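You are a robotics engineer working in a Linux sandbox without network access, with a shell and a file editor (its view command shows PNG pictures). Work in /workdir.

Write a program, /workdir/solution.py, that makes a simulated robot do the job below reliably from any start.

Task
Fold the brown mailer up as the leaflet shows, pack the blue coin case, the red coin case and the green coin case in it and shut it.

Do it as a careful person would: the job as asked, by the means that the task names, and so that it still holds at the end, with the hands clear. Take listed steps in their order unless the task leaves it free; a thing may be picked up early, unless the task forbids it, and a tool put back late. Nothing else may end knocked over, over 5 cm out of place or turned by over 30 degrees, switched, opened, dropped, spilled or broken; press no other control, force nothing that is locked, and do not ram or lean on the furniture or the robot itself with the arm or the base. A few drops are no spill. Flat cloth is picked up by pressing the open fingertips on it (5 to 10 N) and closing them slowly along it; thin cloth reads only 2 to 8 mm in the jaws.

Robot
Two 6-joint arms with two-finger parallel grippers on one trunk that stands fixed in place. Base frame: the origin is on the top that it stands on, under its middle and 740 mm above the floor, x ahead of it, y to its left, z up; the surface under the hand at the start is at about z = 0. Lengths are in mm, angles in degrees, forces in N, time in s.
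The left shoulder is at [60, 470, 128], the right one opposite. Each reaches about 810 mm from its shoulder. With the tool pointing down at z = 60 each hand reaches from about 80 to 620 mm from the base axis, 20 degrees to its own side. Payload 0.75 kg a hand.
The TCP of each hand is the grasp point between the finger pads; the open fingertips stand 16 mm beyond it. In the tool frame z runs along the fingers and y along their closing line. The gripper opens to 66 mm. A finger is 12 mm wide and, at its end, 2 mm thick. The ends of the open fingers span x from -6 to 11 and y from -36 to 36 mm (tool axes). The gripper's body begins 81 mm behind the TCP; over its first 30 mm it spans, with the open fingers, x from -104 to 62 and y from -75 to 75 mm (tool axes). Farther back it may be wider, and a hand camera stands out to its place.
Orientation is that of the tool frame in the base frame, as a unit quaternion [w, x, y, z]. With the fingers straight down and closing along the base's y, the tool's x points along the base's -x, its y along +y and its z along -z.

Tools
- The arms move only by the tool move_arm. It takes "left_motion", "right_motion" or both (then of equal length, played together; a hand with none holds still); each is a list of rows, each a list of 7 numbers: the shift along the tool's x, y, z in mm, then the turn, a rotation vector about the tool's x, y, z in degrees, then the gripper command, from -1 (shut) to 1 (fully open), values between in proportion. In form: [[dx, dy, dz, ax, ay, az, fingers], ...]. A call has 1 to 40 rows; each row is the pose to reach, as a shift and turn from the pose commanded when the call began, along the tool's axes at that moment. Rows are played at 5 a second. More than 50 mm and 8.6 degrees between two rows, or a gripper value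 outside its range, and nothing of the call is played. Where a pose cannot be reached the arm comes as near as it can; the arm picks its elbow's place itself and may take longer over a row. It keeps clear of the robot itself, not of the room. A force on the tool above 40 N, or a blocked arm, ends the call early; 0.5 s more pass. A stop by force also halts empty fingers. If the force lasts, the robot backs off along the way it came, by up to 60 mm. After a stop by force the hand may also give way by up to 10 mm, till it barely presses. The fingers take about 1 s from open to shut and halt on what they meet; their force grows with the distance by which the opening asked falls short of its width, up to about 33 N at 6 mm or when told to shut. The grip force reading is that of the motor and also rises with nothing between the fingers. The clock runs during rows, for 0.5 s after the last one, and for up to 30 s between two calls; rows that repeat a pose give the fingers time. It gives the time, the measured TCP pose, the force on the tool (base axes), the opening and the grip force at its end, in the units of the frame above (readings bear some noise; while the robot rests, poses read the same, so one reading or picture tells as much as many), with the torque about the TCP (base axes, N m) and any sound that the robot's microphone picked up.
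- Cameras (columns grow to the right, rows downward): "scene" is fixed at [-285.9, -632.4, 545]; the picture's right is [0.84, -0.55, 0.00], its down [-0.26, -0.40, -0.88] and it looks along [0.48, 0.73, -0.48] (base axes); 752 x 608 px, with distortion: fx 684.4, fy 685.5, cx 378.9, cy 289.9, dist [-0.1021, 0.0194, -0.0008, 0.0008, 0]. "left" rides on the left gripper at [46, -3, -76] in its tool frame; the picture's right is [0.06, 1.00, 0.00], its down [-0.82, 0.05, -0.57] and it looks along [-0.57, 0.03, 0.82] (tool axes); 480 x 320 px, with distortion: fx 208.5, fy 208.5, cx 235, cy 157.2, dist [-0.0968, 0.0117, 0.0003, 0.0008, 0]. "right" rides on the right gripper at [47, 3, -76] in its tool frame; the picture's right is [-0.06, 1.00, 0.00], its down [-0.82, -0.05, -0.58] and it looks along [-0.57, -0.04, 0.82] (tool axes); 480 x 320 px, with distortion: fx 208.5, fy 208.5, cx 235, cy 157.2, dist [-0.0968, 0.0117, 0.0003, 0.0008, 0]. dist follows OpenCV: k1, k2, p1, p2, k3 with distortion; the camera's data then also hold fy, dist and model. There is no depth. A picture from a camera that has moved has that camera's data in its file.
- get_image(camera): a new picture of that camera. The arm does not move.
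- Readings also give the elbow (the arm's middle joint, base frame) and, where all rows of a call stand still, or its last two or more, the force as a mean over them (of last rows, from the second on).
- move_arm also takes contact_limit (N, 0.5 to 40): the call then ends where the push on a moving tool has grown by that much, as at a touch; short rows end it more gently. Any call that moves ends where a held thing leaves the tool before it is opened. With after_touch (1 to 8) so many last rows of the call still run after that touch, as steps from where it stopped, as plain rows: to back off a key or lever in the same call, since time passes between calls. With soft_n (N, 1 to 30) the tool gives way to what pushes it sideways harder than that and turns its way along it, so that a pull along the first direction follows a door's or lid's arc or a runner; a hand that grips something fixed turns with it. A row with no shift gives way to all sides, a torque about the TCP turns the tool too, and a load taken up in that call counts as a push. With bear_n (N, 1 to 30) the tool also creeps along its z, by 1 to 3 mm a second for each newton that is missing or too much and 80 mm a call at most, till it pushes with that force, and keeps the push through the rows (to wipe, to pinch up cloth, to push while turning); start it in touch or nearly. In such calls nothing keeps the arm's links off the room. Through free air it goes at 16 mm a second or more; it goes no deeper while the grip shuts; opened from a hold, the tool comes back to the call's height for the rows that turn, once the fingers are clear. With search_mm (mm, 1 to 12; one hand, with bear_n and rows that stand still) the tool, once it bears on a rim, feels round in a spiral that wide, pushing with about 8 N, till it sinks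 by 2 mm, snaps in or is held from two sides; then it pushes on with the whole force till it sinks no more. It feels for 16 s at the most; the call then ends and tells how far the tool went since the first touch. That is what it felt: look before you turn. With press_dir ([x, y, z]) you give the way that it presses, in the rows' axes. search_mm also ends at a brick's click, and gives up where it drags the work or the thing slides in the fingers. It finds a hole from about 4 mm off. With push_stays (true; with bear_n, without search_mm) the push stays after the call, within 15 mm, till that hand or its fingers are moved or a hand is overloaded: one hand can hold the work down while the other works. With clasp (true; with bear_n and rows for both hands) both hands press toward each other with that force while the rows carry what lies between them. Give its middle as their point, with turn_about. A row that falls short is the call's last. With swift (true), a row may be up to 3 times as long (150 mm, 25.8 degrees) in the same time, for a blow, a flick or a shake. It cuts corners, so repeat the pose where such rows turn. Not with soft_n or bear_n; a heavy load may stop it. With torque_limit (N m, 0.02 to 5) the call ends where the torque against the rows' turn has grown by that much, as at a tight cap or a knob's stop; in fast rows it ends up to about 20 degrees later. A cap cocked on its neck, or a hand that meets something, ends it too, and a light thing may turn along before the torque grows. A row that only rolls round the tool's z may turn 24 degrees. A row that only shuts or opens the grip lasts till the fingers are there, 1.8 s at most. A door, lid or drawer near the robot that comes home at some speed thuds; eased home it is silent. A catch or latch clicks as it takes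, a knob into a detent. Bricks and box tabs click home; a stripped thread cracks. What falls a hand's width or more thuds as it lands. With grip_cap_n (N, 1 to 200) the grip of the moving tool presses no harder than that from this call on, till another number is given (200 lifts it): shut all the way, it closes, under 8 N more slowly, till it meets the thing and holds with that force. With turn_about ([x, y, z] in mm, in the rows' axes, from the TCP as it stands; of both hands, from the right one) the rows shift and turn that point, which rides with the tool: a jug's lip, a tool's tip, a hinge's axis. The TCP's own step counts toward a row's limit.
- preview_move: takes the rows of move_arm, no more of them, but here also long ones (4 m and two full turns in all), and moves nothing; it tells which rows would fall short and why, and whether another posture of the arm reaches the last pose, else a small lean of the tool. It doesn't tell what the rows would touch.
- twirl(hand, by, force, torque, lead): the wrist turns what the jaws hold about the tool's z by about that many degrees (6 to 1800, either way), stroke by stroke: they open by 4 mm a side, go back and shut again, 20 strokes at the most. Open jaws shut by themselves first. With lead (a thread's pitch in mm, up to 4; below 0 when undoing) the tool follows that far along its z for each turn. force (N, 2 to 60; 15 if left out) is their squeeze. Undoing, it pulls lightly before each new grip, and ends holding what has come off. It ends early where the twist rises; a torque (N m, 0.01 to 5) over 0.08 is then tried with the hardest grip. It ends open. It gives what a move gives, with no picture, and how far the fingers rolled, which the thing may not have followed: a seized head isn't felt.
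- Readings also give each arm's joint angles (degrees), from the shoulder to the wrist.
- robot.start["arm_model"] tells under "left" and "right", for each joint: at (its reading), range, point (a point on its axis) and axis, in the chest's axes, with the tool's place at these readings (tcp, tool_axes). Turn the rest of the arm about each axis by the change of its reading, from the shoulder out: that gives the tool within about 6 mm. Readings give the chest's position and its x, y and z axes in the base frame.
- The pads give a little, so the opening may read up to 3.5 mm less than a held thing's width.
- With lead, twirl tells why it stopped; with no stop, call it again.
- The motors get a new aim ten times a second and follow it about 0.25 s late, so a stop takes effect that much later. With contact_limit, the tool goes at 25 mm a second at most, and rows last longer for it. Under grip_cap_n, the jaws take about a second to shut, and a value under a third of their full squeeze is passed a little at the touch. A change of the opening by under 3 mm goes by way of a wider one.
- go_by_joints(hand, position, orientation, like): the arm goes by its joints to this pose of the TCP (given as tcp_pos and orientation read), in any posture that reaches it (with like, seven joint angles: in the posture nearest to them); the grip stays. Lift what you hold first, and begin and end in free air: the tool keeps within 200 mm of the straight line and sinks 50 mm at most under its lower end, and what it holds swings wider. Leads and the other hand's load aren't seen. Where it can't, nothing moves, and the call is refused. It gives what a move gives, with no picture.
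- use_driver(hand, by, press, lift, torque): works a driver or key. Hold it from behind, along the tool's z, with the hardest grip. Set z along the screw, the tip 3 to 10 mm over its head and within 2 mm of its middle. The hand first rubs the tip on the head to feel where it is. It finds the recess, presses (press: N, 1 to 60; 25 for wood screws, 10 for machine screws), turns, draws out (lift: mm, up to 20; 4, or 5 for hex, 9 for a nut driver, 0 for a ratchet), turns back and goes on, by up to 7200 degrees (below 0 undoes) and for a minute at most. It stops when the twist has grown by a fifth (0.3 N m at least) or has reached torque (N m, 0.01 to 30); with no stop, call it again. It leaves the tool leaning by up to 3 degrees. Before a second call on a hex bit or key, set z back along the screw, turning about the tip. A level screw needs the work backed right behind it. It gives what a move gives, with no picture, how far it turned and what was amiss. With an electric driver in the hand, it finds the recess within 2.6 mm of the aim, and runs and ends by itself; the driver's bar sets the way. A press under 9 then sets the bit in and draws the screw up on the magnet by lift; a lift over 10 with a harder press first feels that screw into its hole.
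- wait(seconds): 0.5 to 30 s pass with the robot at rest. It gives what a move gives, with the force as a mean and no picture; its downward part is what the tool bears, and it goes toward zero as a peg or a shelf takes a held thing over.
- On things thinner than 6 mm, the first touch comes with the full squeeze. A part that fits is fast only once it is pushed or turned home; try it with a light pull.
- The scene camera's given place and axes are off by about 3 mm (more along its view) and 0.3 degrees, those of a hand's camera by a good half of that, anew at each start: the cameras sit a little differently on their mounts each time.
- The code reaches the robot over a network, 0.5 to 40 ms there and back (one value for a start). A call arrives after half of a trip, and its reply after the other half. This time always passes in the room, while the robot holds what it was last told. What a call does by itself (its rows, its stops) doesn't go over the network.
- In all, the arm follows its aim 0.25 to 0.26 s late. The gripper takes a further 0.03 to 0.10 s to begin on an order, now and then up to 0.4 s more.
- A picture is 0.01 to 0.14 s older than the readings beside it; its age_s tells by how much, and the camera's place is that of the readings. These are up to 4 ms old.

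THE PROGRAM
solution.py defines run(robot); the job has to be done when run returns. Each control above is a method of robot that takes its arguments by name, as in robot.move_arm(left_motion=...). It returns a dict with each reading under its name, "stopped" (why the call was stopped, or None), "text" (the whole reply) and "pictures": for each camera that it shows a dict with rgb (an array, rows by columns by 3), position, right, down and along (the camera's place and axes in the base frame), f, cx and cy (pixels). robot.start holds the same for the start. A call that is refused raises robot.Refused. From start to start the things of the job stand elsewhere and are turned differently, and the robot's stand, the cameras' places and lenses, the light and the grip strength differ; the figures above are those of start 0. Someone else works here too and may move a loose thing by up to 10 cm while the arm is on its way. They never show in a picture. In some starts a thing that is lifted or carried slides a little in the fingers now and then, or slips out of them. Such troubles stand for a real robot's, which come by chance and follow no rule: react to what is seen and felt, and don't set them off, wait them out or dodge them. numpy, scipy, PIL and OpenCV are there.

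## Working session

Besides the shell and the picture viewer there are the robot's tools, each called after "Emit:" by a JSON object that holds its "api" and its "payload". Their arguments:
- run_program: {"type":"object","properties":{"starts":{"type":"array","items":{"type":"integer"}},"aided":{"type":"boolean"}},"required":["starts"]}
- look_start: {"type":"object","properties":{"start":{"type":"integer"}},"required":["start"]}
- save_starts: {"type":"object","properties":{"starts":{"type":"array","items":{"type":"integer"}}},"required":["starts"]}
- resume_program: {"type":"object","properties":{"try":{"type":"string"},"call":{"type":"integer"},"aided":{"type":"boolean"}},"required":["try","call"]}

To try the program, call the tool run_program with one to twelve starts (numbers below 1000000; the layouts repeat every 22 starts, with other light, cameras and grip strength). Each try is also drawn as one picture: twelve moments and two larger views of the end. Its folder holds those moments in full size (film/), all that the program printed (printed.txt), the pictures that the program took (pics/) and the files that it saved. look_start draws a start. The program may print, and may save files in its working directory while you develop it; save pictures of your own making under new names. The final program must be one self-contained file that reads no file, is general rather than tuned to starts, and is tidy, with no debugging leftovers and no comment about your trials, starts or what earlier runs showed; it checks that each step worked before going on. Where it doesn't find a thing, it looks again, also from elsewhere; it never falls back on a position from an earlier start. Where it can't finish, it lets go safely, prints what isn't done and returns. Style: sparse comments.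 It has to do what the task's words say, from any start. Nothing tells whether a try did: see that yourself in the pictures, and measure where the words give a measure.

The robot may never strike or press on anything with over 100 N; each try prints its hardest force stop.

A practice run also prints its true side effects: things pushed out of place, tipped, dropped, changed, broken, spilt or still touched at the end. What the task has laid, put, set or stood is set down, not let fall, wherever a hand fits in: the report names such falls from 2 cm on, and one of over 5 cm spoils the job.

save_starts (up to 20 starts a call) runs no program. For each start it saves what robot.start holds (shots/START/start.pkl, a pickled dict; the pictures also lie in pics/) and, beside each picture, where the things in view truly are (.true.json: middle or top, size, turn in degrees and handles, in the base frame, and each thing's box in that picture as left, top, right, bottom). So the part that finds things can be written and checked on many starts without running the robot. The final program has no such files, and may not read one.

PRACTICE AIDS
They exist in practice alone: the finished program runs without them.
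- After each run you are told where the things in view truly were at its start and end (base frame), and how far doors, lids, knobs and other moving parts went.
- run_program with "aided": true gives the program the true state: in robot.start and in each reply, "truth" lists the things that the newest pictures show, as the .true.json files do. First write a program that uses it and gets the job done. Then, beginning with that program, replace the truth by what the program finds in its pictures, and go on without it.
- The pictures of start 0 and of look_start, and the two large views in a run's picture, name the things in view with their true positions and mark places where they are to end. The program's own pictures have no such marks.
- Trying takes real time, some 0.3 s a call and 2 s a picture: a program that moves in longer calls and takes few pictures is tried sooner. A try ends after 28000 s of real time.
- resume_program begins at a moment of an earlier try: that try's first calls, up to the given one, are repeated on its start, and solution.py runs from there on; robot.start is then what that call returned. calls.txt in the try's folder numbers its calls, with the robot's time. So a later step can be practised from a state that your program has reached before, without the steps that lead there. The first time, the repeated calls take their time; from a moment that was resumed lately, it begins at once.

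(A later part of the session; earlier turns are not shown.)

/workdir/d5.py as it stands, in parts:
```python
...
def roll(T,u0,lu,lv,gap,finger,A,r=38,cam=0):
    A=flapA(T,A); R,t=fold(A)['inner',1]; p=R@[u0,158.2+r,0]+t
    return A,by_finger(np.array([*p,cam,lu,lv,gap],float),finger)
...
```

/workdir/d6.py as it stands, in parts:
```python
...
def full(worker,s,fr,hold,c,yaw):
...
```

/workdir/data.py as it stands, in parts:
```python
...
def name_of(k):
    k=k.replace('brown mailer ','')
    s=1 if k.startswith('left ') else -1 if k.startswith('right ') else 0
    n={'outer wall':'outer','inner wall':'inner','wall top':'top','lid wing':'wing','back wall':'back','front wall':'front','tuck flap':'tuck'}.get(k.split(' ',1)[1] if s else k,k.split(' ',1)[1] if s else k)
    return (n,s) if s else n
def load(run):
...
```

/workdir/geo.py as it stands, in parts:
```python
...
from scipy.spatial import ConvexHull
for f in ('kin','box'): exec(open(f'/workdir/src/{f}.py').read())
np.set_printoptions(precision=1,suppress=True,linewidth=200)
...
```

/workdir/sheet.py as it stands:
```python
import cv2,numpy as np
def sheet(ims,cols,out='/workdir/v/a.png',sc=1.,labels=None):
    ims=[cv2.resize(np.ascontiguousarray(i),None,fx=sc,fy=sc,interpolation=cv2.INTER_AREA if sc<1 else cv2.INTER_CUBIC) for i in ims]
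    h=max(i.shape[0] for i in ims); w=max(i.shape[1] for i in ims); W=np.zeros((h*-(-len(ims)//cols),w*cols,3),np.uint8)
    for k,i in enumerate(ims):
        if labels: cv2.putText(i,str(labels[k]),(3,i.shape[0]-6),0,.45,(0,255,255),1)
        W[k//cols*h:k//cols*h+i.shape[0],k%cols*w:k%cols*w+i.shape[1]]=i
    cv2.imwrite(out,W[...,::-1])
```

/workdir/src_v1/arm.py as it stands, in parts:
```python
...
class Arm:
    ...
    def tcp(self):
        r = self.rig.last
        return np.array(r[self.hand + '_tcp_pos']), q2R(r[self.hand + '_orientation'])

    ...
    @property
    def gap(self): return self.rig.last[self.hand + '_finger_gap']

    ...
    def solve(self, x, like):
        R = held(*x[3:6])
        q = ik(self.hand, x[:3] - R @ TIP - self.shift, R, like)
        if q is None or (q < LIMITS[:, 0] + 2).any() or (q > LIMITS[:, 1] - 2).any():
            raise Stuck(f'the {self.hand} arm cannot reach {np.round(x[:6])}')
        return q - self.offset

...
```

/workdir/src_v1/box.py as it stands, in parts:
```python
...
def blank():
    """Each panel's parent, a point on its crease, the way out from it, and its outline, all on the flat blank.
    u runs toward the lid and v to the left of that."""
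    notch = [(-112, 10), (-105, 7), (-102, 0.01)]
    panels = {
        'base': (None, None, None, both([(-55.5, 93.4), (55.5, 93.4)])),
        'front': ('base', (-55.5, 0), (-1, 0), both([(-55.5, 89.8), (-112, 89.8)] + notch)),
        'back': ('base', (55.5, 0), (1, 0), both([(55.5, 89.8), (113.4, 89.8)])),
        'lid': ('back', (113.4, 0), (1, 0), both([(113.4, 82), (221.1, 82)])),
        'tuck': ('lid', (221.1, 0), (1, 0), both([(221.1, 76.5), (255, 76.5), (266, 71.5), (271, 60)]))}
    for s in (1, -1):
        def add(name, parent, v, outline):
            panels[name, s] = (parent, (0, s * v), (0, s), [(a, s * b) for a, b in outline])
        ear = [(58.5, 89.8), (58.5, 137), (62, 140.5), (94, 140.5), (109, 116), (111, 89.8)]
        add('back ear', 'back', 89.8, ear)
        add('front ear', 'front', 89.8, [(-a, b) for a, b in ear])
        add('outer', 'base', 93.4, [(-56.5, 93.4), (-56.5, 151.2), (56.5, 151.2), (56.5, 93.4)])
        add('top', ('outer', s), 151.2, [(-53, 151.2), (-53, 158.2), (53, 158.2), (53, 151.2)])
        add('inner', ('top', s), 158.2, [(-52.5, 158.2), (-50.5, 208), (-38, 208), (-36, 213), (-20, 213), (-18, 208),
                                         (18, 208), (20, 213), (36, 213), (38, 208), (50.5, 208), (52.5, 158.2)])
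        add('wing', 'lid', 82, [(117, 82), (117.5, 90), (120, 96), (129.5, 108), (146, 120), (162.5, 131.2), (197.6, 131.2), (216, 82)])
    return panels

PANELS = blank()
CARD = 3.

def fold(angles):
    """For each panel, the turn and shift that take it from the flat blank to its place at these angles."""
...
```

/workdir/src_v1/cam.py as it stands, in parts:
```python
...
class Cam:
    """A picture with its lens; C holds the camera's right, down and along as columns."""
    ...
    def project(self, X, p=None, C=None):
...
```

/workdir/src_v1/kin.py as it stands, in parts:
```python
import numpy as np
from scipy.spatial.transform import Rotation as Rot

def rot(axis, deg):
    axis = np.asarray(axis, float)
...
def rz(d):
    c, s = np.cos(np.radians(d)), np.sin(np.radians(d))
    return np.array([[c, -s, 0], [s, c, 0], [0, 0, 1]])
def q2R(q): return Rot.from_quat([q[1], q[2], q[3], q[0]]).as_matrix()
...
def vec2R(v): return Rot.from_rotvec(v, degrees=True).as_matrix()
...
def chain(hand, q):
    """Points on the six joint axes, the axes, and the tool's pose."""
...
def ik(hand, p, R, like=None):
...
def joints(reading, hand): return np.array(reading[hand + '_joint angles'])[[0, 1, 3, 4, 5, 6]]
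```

View /workdir/v/a.png

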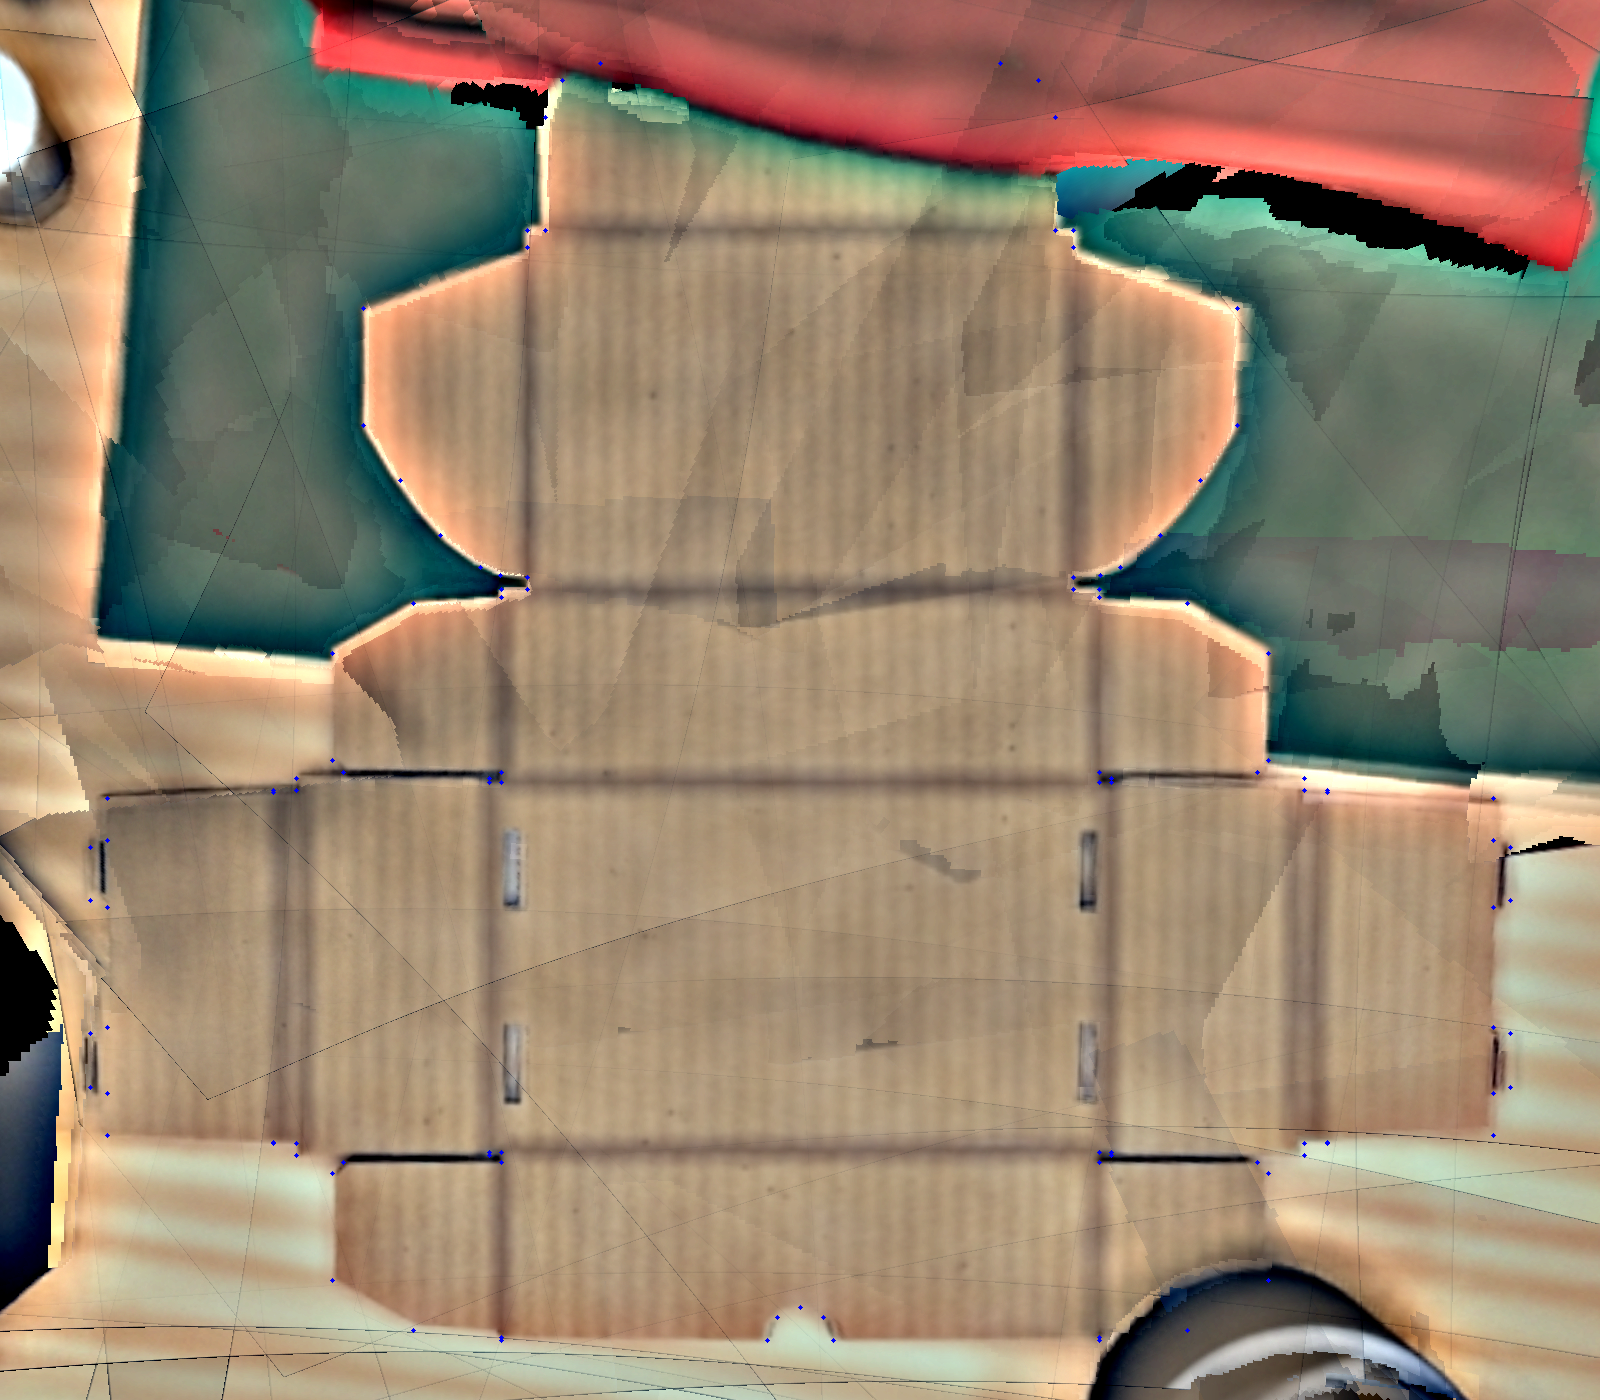

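```bash
cd /workdir && cat > src/eye.py <<'E'

NAMES = list(PANELS)
BOX, SCENE = np.arange(6), np.arange(6, 12)
ZERO, PLAY, MOUNT = ({hand: np.arange(6) + 12 + 18 * i + 6 * k for i, hand in enumerate(HANDS)} for k in range(3))
ANGLE = {name: 48 + i for i, name in enumerate(NAMES[1:])}
SIZE = 48 + len(ANGLE)

def lineage(name): return [] if name == 'base' else [name] + lineage(PANELS[name][0])

def edge_points():
    """Points along the blank's cuts and creases: panel, place, direction, outward normal, and whether it is a crease."""
    creases = [(n, np.array(at), np.array(way)) for n, (_, at, way, _) in PANELS.items() if n != 'base']
    def inside(name, p): return cv2.pointPolygonTest(np.array(PANELS[name][3], np.float32), (float(p[0]), float(p[1])), False) > 0
    rows = []
    for i, (name, (parent, *_, outline)) in enumerate(PANELS.items()):
        for loop in [outline] + SLOTS * (name == 'base'):
            loop = np.array(loop, float)
            for a, b in zip(loop, np.roll(loop, -1, 0)):
                length = np.linalg.norm(b - a)
                if length < 7: continue
                t = (b - a) / length
                out = np.array([t[1], -t[0]])
                out = -out if inside(name, (a + b) / 2 + out) else out
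                for s in np.arange(2.5, length - 2, 2.5):
                    p = a + t * s
                    across = [n for n in NAMES if inside(n, p + .4 * out)]
                    if across in ([], [parent]): rows.append((i, *p, *t, *out, bool(across)))
    rows = np.array(rows, float)
    flat = lambda xy, z=0.: np.c_[xy, np.full(len(xy), z)]
    return rows[:, 0].astype(int), flat(rows[:, 1:3], CARD / 2), flat(rows[:, 3:5]), flat(rows[:, 5:7]), rows[:, 7] > 0

EDGES = edge_points()
MOVES = np.array([[n in lineage(name) for n in ANGLE] for name in NAMES])
SHEET = np.full((880, 880), -1, np.int16)
for i, name in enumerate(NAMES):
    cv2.fillPoly(SHEET, [np.int32(np.round((np.array(PANELS[name][3]) + [140, 220]) * 2))], i)

def visible_edges(angles, eye):
    """The edges that an eye at this place in the box's frame can see: panel, place, direction, and whether it is a mere line."""
    panel, point, along, out, crease = EDGES
    F = fold(angles)
    A, t = (np.array([F[n][k] for n in NAMES]) for k in (0, 1))
    turn = lambda v: np.einsum('nij,nj->ni', A[panel], v)
    point, along, out, up = turn(point) + t[panel], turn(along), turn(out), A[panel][:, :, 2]
    parent = np.array([NAMES.index(PANELS[n][0] or n) for n in NAMES])[panel]
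    up2 = np.where(crease[:, None], A[parent][:, :, 2], up)
    facing = lambda v: (v * (eye - point)).sum(1) / np.linalg.norm(eye - point, axis=1)
    middle = (up + up2) / np.linalg.norm(up + up2, axis=1, keepdims=True)
    half = (middle * up).sum(1)
    parts = []
    for s in (1, -1):
        a, b = facing(s * up) > 0, facing(np.where(crease[:, None], s * up2, out)) > 0
        show = np.where(crease & ((s > 0) | (half > .97)), a & b, a | b)
        spot = point + s * middle * CARD / 2 / (np.maximum(half, .5) if s > 0 else np.ones_like(half))[:, None]
        parts.append([v[show] for v in (panel, parent * crease + panel * ~crease, spot, along, crease & (half > .97))])
    panel, other, point, along, line = map(np.concatenate, zip(*parts))
    clear = point[:, 2] > -12
    for i in range(len(NAMES)):
        e, q = (eye - t[i]) @ A[i], (point - t[i]) @ A[i]
        for z in (.2, CARD - .2):
            with np.errstate(all='ignore'):
                k = (z - q[:, 2]) / (e[2] - q[:, 2])
            k = np.where((k > 0) & (k < 1), k, 0)
            cell = np.clip(np.round((q[:, :2] + k[:, None] * (e - q)[:, :2] + [140, 220]) * 2), 0, 879).astype(int)
            clear &= ~((k > 0) & (SHEET[cell[:, 1], cell[:, 0]] == i) & (panel != i) & (other != i))
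    return panel[clear], point[clear], along[clear], line[clear]

class Shot:
    """A picture, with the readings that belong to it and the mask of what the robot hides."""
    def __init__(self, name, picture, reading):
        self.name, self.cam = name, Cam(picture)
        rgb = cv2.GaussianBlur(self.cam.rgb.astype(np.float32), (0, 0), .8)
        r, g, b = np.moveaxis(np.log(rgb + 12), 2, 0)
        self.tone = np.dstack([(r + g + b) / 3, 1.6 * (r - b), 2.5 * (g - (r + b) / 2)])
        dark = (rgb.max(2) < 48) | ((r - b < .2) & (np.abs(r - g) < .12) & (rgb.max(2) < 130))
        hidden = cv2.morphologyEx(dark.astype(np.uint8), cv2.MORPH_OPEN, np.ones((7, 7) if name in HANDS else (5, 5)))
        if name in HANDS:
            p, R = np.array(reading[name + '_tcp_pos']), q2R(reading[name + '_orientation'])
            self.q = read_joints(reading, name)
            self.mount = R.T @ (self.cam.p - p), R.T @ self.cam.C
            for s in (1, -1):
                uv = self.cam.project((FINGER + [0, reading[name + '_finger_gap'] / 2, 0]) * [1, s, 1], *self.mount)
                cv2.fillPoly(hidden, [np.int32(np.r_[uv, [[240 + 900 * s, uv[-1, 1]], [240 + 900 * s, 900], [uv[0, 0], 900]]])], 1)
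        self.free = cv2.erode(1 - hidden, np.ones((7, 7) if name in HANDS else (5, 5)), borderValue=0).astype(np.float32)

    def peaks(self, uv, along, line, width, reach):
        """For each point, where up to five likely edges cross its normal, and how clear they are."""
        normal = along[:, ::-1] * [1, -1]
        off = np.arange(-reach - 8, reach + 8.1, .5 if reach < 12 else 1)
        step = off[1] - off[0]
        grid = uv[:, None, None] + normal[:, None, None] * off[:, None, None] + along[:, None, None] * np.arange(-6, 7, 2)[:, None]
        gx, gy = np.moveaxis(grid.reshape(len(uv), -1, 2).astype(np.float32), 2, 0)
        strip = cv2.remap(self.tone, gx, gy, cv2.INTER_LINEAR, borderMode=cv2.BORDER_REPLICATE).reshape(*grid.shape[:3], 3).mean(2)
        free = cv2.remap(self.free, gx, gy, cv2.INTER_NEAREST).reshape(grid.shape[:3]).min(2)
        step_edge = np.linalg.norm(gaussian_filter1d(strip, .8 / step, 1, order=1), axis=2) / step
        valley = [gaussian_filter1d(strip[..., 0], s / step, 1, order=2) * (s / step) ** 2 for s in (1.6, 3.2)]
        strength = np.where(line[:, None], np.where((width > 1.5)[:, None], valley[1], valley[0]) / .007, step_edge / .016)
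        a, b, c = strength[:, :-2], strength[:, 1:-1], strength[:, 2:]
        worth = np.where((b > a) & (b >= c) & (b > 0) & (np.abs(off[1:-1]) <= reach), b * b / (b * b + 1) + .15 * np.tanh(b / 6), 0) * free[:, 1:-1]
        top = np.argsort(-worth, 1)[:, :5]
        pick = lambda v: np.take_along_axis(v, top, 1)
        return off[1:-1][top] + step * pick((a - c) / np.minimum(2 * (a - 2 * b + c), -1e-6)), pick(worth)

def twists(axes, points):
    return np.c_[np.cross(points, axes), axes] * np.pi / 180

def free_twists(axes, point):
    return np.r_[np.c_[axes, np.zeros((3, 3))], twists(axes, point)]

class Tracker:
    """A Kalman filter over the box's pose, its creases' angles, and the errors of the arms and cameras."""
    def __init__(self):
        self.x, self.P = np.zeros(SIZE), np.zeros((SIZE, SIZE))
        self.rng = np.random.default_rng(0)
        self.doubt(SCENE, [3, 3, 4, .3, .3, .3])
        for hand in HANDS:
            self.doubt(ZERO[hand], ZERO_SPREAD)
            self.doubt(PLAY[hand], PLAY_SPREAD)
            self.doubt(MOUNT[hand], [1.2, 1.2, 1.8, .2, .2, .2])

    def doubt(self, index, spread): self.P[index, index] += np.square(spread)

    def expect(self, index, value, spread):
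        self.x[index], self.P[index], self.P[:, index] = value, 0, 0
        self.doubt(index, spread)

    def spread(self, index): return np.sqrt(self.P[index, index])

    @staticmethod
    def box(x): return x[:3], vec2R([x[3], x[4], 0]) @ rz(x[5])

    @staticmethod
    def angles(x): return {name: x[i] for name, i in ANGLE.items()}

    def camera(self, shot, x):
        """The camera's pose, and how each part of the state moves it."""
        moves = np.zeros((SIZE, 6))
        if shot.name in HANDS:
            hand, index = shot.name, MOUNT[shot.name]
            points, axes, p, R = chain(hand, shot.q + flex(hand, shot.q) + x[ZERO[hand]] + x[PLAY[hand]])
            moves[ZERO[hand]] = moves[PLAY[hand]] = twists(axes, points)
            p, C = p + R @ shot.mount[0], R @ shot.mount[1]
        else:
            index, p, C = SCENE, shot.cam.p, shot.cam.C
        moves[index] = free_twists(C.T, p)
        return p + C @ x[index[:3]], C @ vec2R(x[index[3:]]), moves

    def edges(self, shot, x):
        """Evenly spread points of the box's outline in a picture, and how the state shifts them across it."""
        p, C, moves = self.camera(shot, x)
        origin, B = self.box(x)
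        panel, point, along, line = visible_edges(self.angles(x), (p - origin) @ B)
        point, along = point @ B.T + origin, along @ B.T
        uv = shot.cam.project(point, p, C)
        along = shot.cam.project(point + along, p, C) - uv
        size = np.linalg.norm(along, axis=1)
        cell = np.clip(uv, 0, [shot.cam.w - 1, shot.cam.h - 1]).astype(int)
        good = (shot.free[cell[:, 1], cell[:, 0]] > 0) & (size > .12) & (size < 9)
        good &= np.diff(np.floor(np.cumsum(2.5 * size * good) / 10), prepend=0) > 0
        panel, point, uv, line, along = panel[good], point[good], uv[good], line[good], (along / (size[:, None] + 1e-9))[good]
        normal = along[:, ::-1] * [1, -1]
        pull = np.stack([((shot.cam.project(point + e, p, C) - uv) * normal).sum(1) for e in np.eye(3) * .1], 1) * 10
        moves = -moves
        moves[BOX] = free_twists(np.eye(3), origin)
        F = fold(self.angles(x))
        for name, i in ANGLE.items():
            parent, at, way, _ = PANELS[name]
            A, t = F[parent]
            moves[i] = twists((B @ A @ [way[1], -way[0], 0])[None], B @ (A @ [*at, CARD / 2] + t) + origin)
        J = np.c_[pull, np.cross(point, pull)] @ moves.T
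        J[:, 48:] *= MOVES[panel]
        return panel, uv, along, line, np.linalg.norm(pull, axis=1), J

    def match(self, J, at, worth, noise, mean, root, tries):
        """The change of state that best lays the outline on the edges found, with each point's weight."""
        U, S, V = np.linalg.svd(J @ root, full_matrices=False)
        keep = max(3, (S > .7).sum())
        A, basis, base = U[:, :keep] * S[:keep], root @ V[:keep].T, J @ mean
        wide = np.linalg.norm(A, axis=1)
        def shares(z, sigma):
            return worth * np.exp(-.5 * ((at - (base + z @ A.T)[..., None]) / sigma[:, None]) ** 2) * (noise / sigma)[:, None] ** .5
        def score(z, sigma): return TRUST * np.log1p(shares(z, sigma).sum(2) / CLUTTER).sum(1) - .5 * (z * z).sum(1)
        if tries:
            z = self.rng.normal(size=(tries, keep)) * np.where(np.arange(keep) < 7, 1.15, .3) * self.rng.uniform(.3, 1, (tries, 1)) ** .5
            z = z[np.argsort(-score(z, np.hypot(noise, .22 * wide)))[:40]]
            ladder = np.hypot(noise, np.geomspace(.3, .02, 12)[:, None] * wide)
        else:
            z = np.linalg.lstsq(basis, -mean, rcond=1e-6)[0][None] if False else (V[:keep] @ np.linalg.lstsq(root, -mean, rcond=1e-6)[0])[None]
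            ladder = noise * np.geomspace(1.8, 1, 6)[:, None]
        for sigma in ladder:
            share = shares(z, sigma)
            share /= share.sum(2, keepdims=True) + CLUTTER
            weight = TRUST * share.sum(2) / sigma ** 2
            H = np.swapaxes(weight[..., None] * A, 1, 2) @ A + np.eye(keep)
            z = np.linalg.solve(H, ((TRUST * (share * (at - base[:, None])).sum(2) / sigma ** 2) @ A)[..., None])[..., 0]
        scores = score(z, noise)
        best = np.argmax(scores)
        return mean + basis @ z[best], share[best].sum(1), scores[best]

    def fit(self, shots, start=None):
        """Fits the state to pictures. Gives the state, its covariance, and for each outline point its panel and how well it matched."""
        x = self.x.copy() if start is None else start.copy()
        w, V = np.linalg.eigh(self.P)
        root = V[:, w > 1e-7] * np.sqrt(w[w > 1e-7])
        for tries in (1200, 500, 0, 0):
            parts = []
            for shot in shots:
                panel, uv, along, line, width, J = self.edges(shot, x)
                if len(uv) < 3: continue
                reach = np.clip(np.percentile(2.6 * np.linalg.norm(J @ root, axis=1) + np.abs(J @ (self.x - x)), 85), 6, 40) if tries else 6
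                parts.append((panel, J, *shot.peaks(uv, along, line, width, int(reach)), np.hypot(.75, .45 * width)))
            if not parts: return self.x, self.P, np.zeros(0, int), np.zeros(0)
            panel, J, at, worth, noise = map(np.concatenate, zip(*parts))
            change, share, self.score = self.match(J, at, worth, noise, self.x - x, root, tries)
            x += change
        A = J @ root * np.sqrt(TRUST * share)[:, None] / noise[:, None]
        return x, root @ np.linalg.solve(A.T @ A + np.eye(A.shape[1]), root.T), panel, share
E
python3 - <<'E'
s=open('/workdir/src/box.py').read()
s=s.replace("CARD = 3.\n","CARD = 3.\nSLOTS = [[(a * u, b * v) for u, v in ((17, 84), (41, 84), (41, 88.5), (17, 88.5))] for a in (1, -1) for b in (1, -1)]\n")
open('/workdir/src/box.py','w').write(s)
s=open('/workdir/src/kin.py').read()
s=s.replace("import Rotation as Rot\n","import Rotation as Rot\nfrom scipy.ndimage import gaussian_filter1d\n")
s+='''
def read_joints(reading, hand):
    q = joints(reading, hand)
    fine = ik(hand, np.array(reading[hand + '_tcp_pos']), q2R(reading[hand + '_orientation']), q)
    return q if fine is None or np.abs(fine - q).max() > 1.5 else fine
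'''
open('/workdir/src/kin.py','w').write(s)
E
cat > src/par.py <<'E'

HANDS = ('left', 'right')
ZERO_SPREAD = np.array([.6, .6, .8, 1.5, 1.5, 1.5])
PLAY_SPREAD = np.array([.15, .15, .2, .4, .5, .5])
TRUST, CLUTTER = .3, .25
FINGER = np.array([[-8, -1, -45], [-6, -1, 17], [11, -1, 17], [11, 3, 17], [20, 24, -36], [32, 22, -42]])
def flex(hand, q): return np.zeros(6)
E
cat > tv.py <<'E'
"""Offline helpers for the tracker."""
import time,sys,pickle
for f in 'kin cam box par eye'.split(): exec(open(f'/workdir/src/{f}.py').read())
from data import *
from sheet import sheet
np.set_printoptions(precision=1,suppress=True,linewidth=200)
def truth_state(d,T):
    b=d['box']; x=T.x
    x[:6]=[*b['centre'][:2],0,0,0,(b['yaw']+270)%360-180]
    for n,i in ANGLE.items(): x[i]=d['angles'].get(n,0)
    return x
def overlay(T,shot,x,share=None,col=(0,255,0),im=None,sc=1):
    im=cv2.resize(shot.cam.rgb,None,fx=sc,fy=sc,interpolation=cv2.INTER_CUBIC) if im is None else im
    panel,uv,along,line,width,J=T.edges(shot,x)
    if len(uv)<1: return im
    at,worth=shot.peaks(uv,along,line,width,6); ok=((np.abs(at)<np.hypot(1.2,.7*width)[:,None])*worth).max(1)>.3
    for p,a,o,l in zip(uv,along,ok,line):
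        p=(p+.5)*sc-.5
        cv2.line(im,tuple(np.int32((p-a*1.5*sc)*16)),tuple(np.int32((p+a*1.5*sc)*16)),((0,255,255) if l else col) if o else (255,0,255),1,cv2.LINE_AA,4)
    return im
def masked(shot,sc=1):
    im=shot.cam.rgb.copy(); e=cv2.morphologyEx(shot.free.astype(np.uint8),cv2.MORPH_GRADIENT,np.ones((2,2)))>0; im[e]=(60,90,255)
    return cv2.resize(im,None,fx=sc,fy=sc,interpolation=cv2.INTER_CUBIC)
E
cat > t2.py <<'E'
from tv import *
D=load('036_start7')+load('042')+load('047')
I=[6,10,11,14,22,24,33,35,38,40,44,47,49,52,54,58,70,80,84,88]; ims=[]
known={}
for d in D:
    known.update(d['angles']); d['angles']=dict(known)
for i in I:
    d=D[i]; T=Tracker(); truth_state(d,T); T.doubt(BOX,[.4,.4,.5,.3,.3,.4]); T.doubt(np.arange(48,SIZE),1.5)
    s=Shot(d['cam'],d['pic'],d['read']); t=time.time(); x,P,panel,share=T.fit([s])
    print(i,d['cam'],d['tag'],'%.2fs'%(time.time()-t),len(share),'%.2f'%share.mean() if len(share) else '',x[ZERO[s.name]]+x[PLAY[s.name]],'score %.0f'%T.score)
    ims.append(overlay(T,s,x,im=masked(s)))
sheet(ims,4,labels=I)
E
python3 t2.py
```

```text
6 left drawn out 0.10s 157 0.68 [ 0.1  0.3  0.3  0.1  0.2 -0. ] score 60
10 right holding 0.05s 48 0.45 [-0.1  0.6  0.3 -0.5 -0.4  0.8] score 10
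11 left holding 0.08s 124 0.58 [-0.3  0.3  0.6  0.4  0.2 -0.6] score 40
14 left front free 0.08s 141 0.67 [-0.2  0.1  0.3  0.3  0.3 -0.4] score 55
22 left released 0.10s 151 0.66 [ 0.6 -0.2 -0.9 -0.   1.3  0.5] score 54
24 left side held 0.08s 107 0.52 [-0.1  0.  -0.1  0.4  0.1 -0.3] score 33
33 left lid free 0.07s 86 0.64 [ 0.1  0.   0.2  0.2 -0.3 -0.4] score 32
35 left behind 0.04s 32 0.72 [-0.1 -0.2 -0.3 -0.1 -0.   0.1] score 14
38 left back free 0.05s 58 0.69 [ 0.2  0.1  0.2 -0.1 -0.5 -0.6] score 23
40 right begin 0.08s 125 0.55 [ 0.3  0.8  0.3 -0.3 -0.6  1. ] score 36
44 right before back ear 0.04s 30 0.40 [-0.   0.  -0.2 -0.  -1.1 -0. ] score 6
47 right back ear free 0.08s 133 0.56 [ 0.4  0.6  0.1 -0.2  0.4  1.3] score 39
49 right lean 0.09s 150 0.59 [0.3 0.7 0.5 0.2 0.  0.9] score 47
52 right back righted 0.08s 147 0.65 [-0.3  0.7  0.2 -1.   0.1  1.4] score 53
54 right before front ear 0.07s 112 0.63 [ 0.4  0.7 -0.  -0.7 -0.1  1. ] score 37
58 right before flap 0.08s 139 0.54 [ 0.4  0.3  0.7 -0.8  0.3  1.9] score 38
70 right side free 0.06s 82 0.66 [-0.6  0.6  0.7  0.3 -0.3  1.1] score 28
80 left before back ear 0.05s 20 0.57 [-0.1  0.1  0.1  0.8  0.4 -0.3] score 7
84 left before front ear 0.08s 125 0.68 [-0.3  0.1  0.5  0.4  0.5 -0.1] score 49
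88 left before flap 0.09s 160 0.59 [-0.3  0.3  0.9  0.3 -0.1 -0.5] score 52
```

View /workdir/v/a.png

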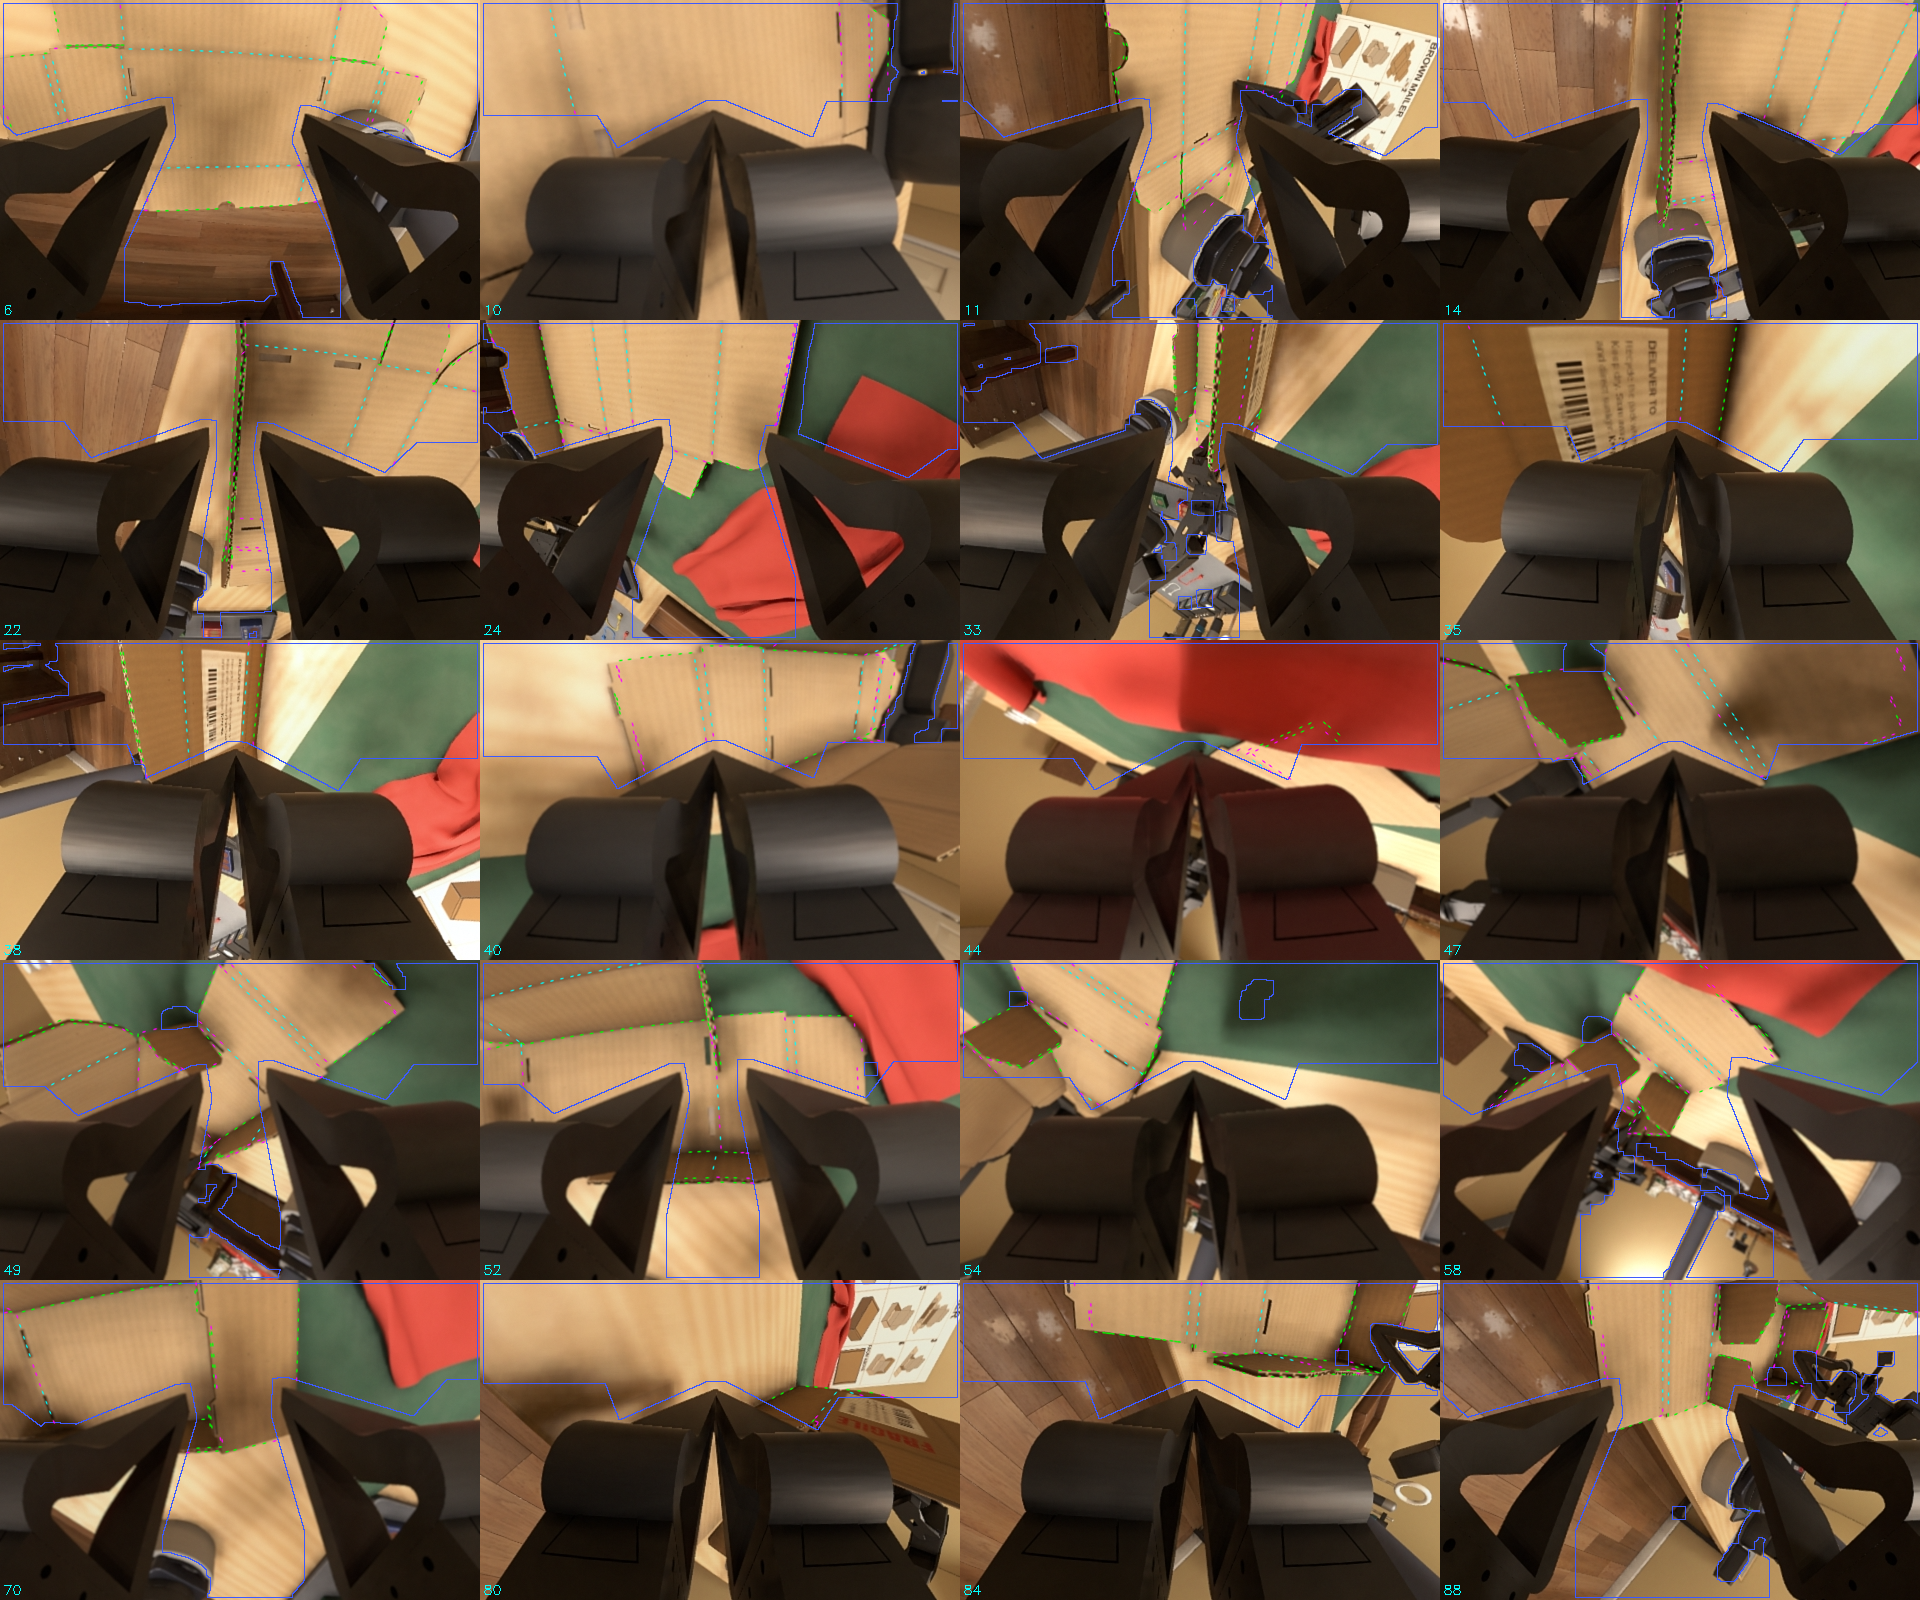

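```bash
cd /workdir && python3 - <<'E'
s=open('src/eye.py').read()
s=s.replace("""                out = -out if inside(name, (a + b) / 2 + out) else out
""","""                hole = len(loop) == 4 and np.ptp(loop[:, 1]) < 5
                out = -out if (cv2.pointPolygonTest(np.float32(loop), tuple(map(float, (a + b) / 2 + out)), False) > 0) != hole else out
""")
s=s.replace("across = [n for n in NAMES if inside(n, p + .4 * out)]","across = [n for n in NAMES if inside(n, p + .4 * out) and not hole]")
s=s.replace("np.r_[uv, [[240 + 900 * s, uv[-1, 1]], [240 + 900 * s, 900], [uv[0, 0], 900]]]","np.r_[uv, [[240 + 900 * s, uv[-1, 1] + 20], [240 + 900 * s, 900], [2 * uv[0, 0] - uv[1, 0], 900]]]")
s=s.replace("z = np.linalg.lstsq(basis, -mean, rcond=1e-6)[0][None] if False else (V","z = (V")
open('src/eye.py','w').write(s)
s=open('src/par.py').read()
s=s.replace("[[-8, -1, -45], [-6, -1, 17], [11, -1, 17], [11, 3, 17], [20, 24, -36], [32, 22, -42]]","[[-18, -1, -38], [-5, -1, 16], [10, -1, 16], [10, 2, 16], [18, 24, -36]]")
open('src/par.py','w').write(s)
s=open('src/box.py').read()
s=s.replace("""[(-52.5, 158.2), (-50.5, 208), (-38, 208), (-36, 213), (-20, 213), (-18, 208),
                                         (18, 208), (20, 213), (36, 213), (38, 208), (50.5, 208), (52.5, 158.2)]""","""[(-52.5, 158.2), (-50.5, 214), (-39, 214), (-38, 216.6), (-20, 216.6), (-19, 214),
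                                         (19, 214), (20, 216.6), (38, 216.6), (39, 214), (50.5, 214), (52.5, 158.2)]""")
open('src/box.py','w').write(s)
E
cat > t3.py <<'E'
"""Fits every logged hand picture with the true box state; stores camera poses."""
from tv import *
out=[]
chains=[['034_start5'],['034_start17'],['035_start6'],['036_start14'],['036_start7','042','047','048'],['034_start7','037'],['036_start7','043'],['036_start7','042','047','048','049']]
done=set()
for ch in chains:
    known={}
    for run in ch:
        D=load(run)
        if run=='049': known.update({('wing',-1):0,'tuck':1,'lid':6.5,'back':85})
        for d in D:
            now={name_of(t['name']):t['now'] for t in d['truth'] or [] if 'now' in t and t['name'].startswith('brown mailer')}
            known.update(now); d['angles']=dict(known); d['fresh']=set(now)
            if run in done or d['cam']=='scene' or not d['box']: continue
            fresh=any(t['name']=='brown mailer' for t in d['truth'] or [])
            T=Tracker(); truth_state(d,T); tilt=d['box']['tilt']; T.x[2]=max(d['box']['centre'][2]-2,0)
            if not fresh or tilt>2: continue
            T.doubt(BOX,[.3,.3,.3+tilt,.15+tilt,.15+tilt,.3])
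            for n,i in ANGLE.items(): T.doubt([i],.3 if n in now else 3)
            s=Shot(d['cam'],d['pic'],d['read']); x,P,panel,share=T.fit([s])
            if len(share)<40: continue
            out.append(dict(d,x=x,P=P,n_pts=len(share),share=share.mean(),score=T.score,truth=None))
        done.add(run)
pickle.dump(out,open('/tmp/fits.pkl','wb')); print(len(out))
E
python3 t3.py
cat > t4.py <<'E'
from tv import *
out=pickle.load(open('/tmp/fits.pkl','rb')); T=Tracker()
sc=.2; U,V=np.meshgrid(np.arange(280,-120,-sc),np.arange(225,-2,-sc),indexing='ij')
acc=np.zeros((*U.shape,3),np.float32); W=np.zeros(U.shape,np.float32)+1e-9
regions={'base':(-55,55,0,93),'front':(-120,-55,0,90),'back':(55,113,0,90),'lid':(113,221,0,82),'tuck':(221,280,0,100),'wing':(113,225,82,145),'back ear':(57,113,90,150),'front ear':(-120,-57,90,150),'outer':(-60,60,93,151),'top':(-60,60,151,158),'inner':(-60,60,158,225)}
for d in out:
    if d['share']<.58 or d['n_pts']<70: continue
    s=Shot(d['cam'],d['pic'],d['read']); x=d['x']; p,C,_=T.camera(s,x); o,B=T.box(x); A=T.angles(x); F=fold(A); eye=(p-o)@B
    panel,*_=T.edges(s,x); L=np.log(s.cam.rgb.astype(np.float32)+8)
    for i,n in enumerate(NAMES):
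        if (panel==i).sum()<(6 if n not in(('top',1),('top',-1)) else 3): continue
        if (n[0] in('inner','top','outer') and abs(A['outer',n[1]])>20) or (n=='base' and max(A['outer',1],A['outer',-1])>20): continue
        for side in ((n[1],) if isinstance(n,tuple) else (1,-1)):
            u0,u1,v0,v1=regions[n[0] if isinstance(n,tuple) else n]; sl=np.s_[int((280-u1)/sc):int((280-u0)/sc),int((225-v1)/sc):int((225-v0)/sc)]
            M,t=F[n]; e=(eye-t)@M
            if e[2]<25: continue
            X=np.stack([U[sl],V[sl]*side,0*U[sl]+3],-1); dist=np.linalg.norm(X-e,axis=2)
            uv=s.cam.project((X@M.T+t)@B.T+o,p,C).astype(np.float32)
            w=cv2.remap(s.free,uv[...,0],uv[...,1],cv2.INTER_NEAREST)*(100/dist)**3*(e[2]/dist)**5
            acc[sl]+=cv2.remap(L,uv[...,0],uv[...,1],cv2.INTER_LINEAR)*w[...,None]; W[sl]+=w
g=np.exp(acc/W[...,None]); g=np.clip((g-cv2.GaussianBlur(g,(0,0),30))*2.+g*.6+50,0,255).astype(np.uint8)
px=lambda u,v:(int(round((225-v)/sc)),int(round((280-u)/sc)))
for n,(p,at,w,o) in PANELS.items():
    for u,v in o+sum(SLOTS,[]): cv2.circle(g,px(u,v),2,(0,0,255),-1)
g=np.ascontiguousarray(np.rot90(g,-1)); cv2.imwrite('v/a.png',g[...,::-1])
E
python3 t4.py
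```

```text
286
```

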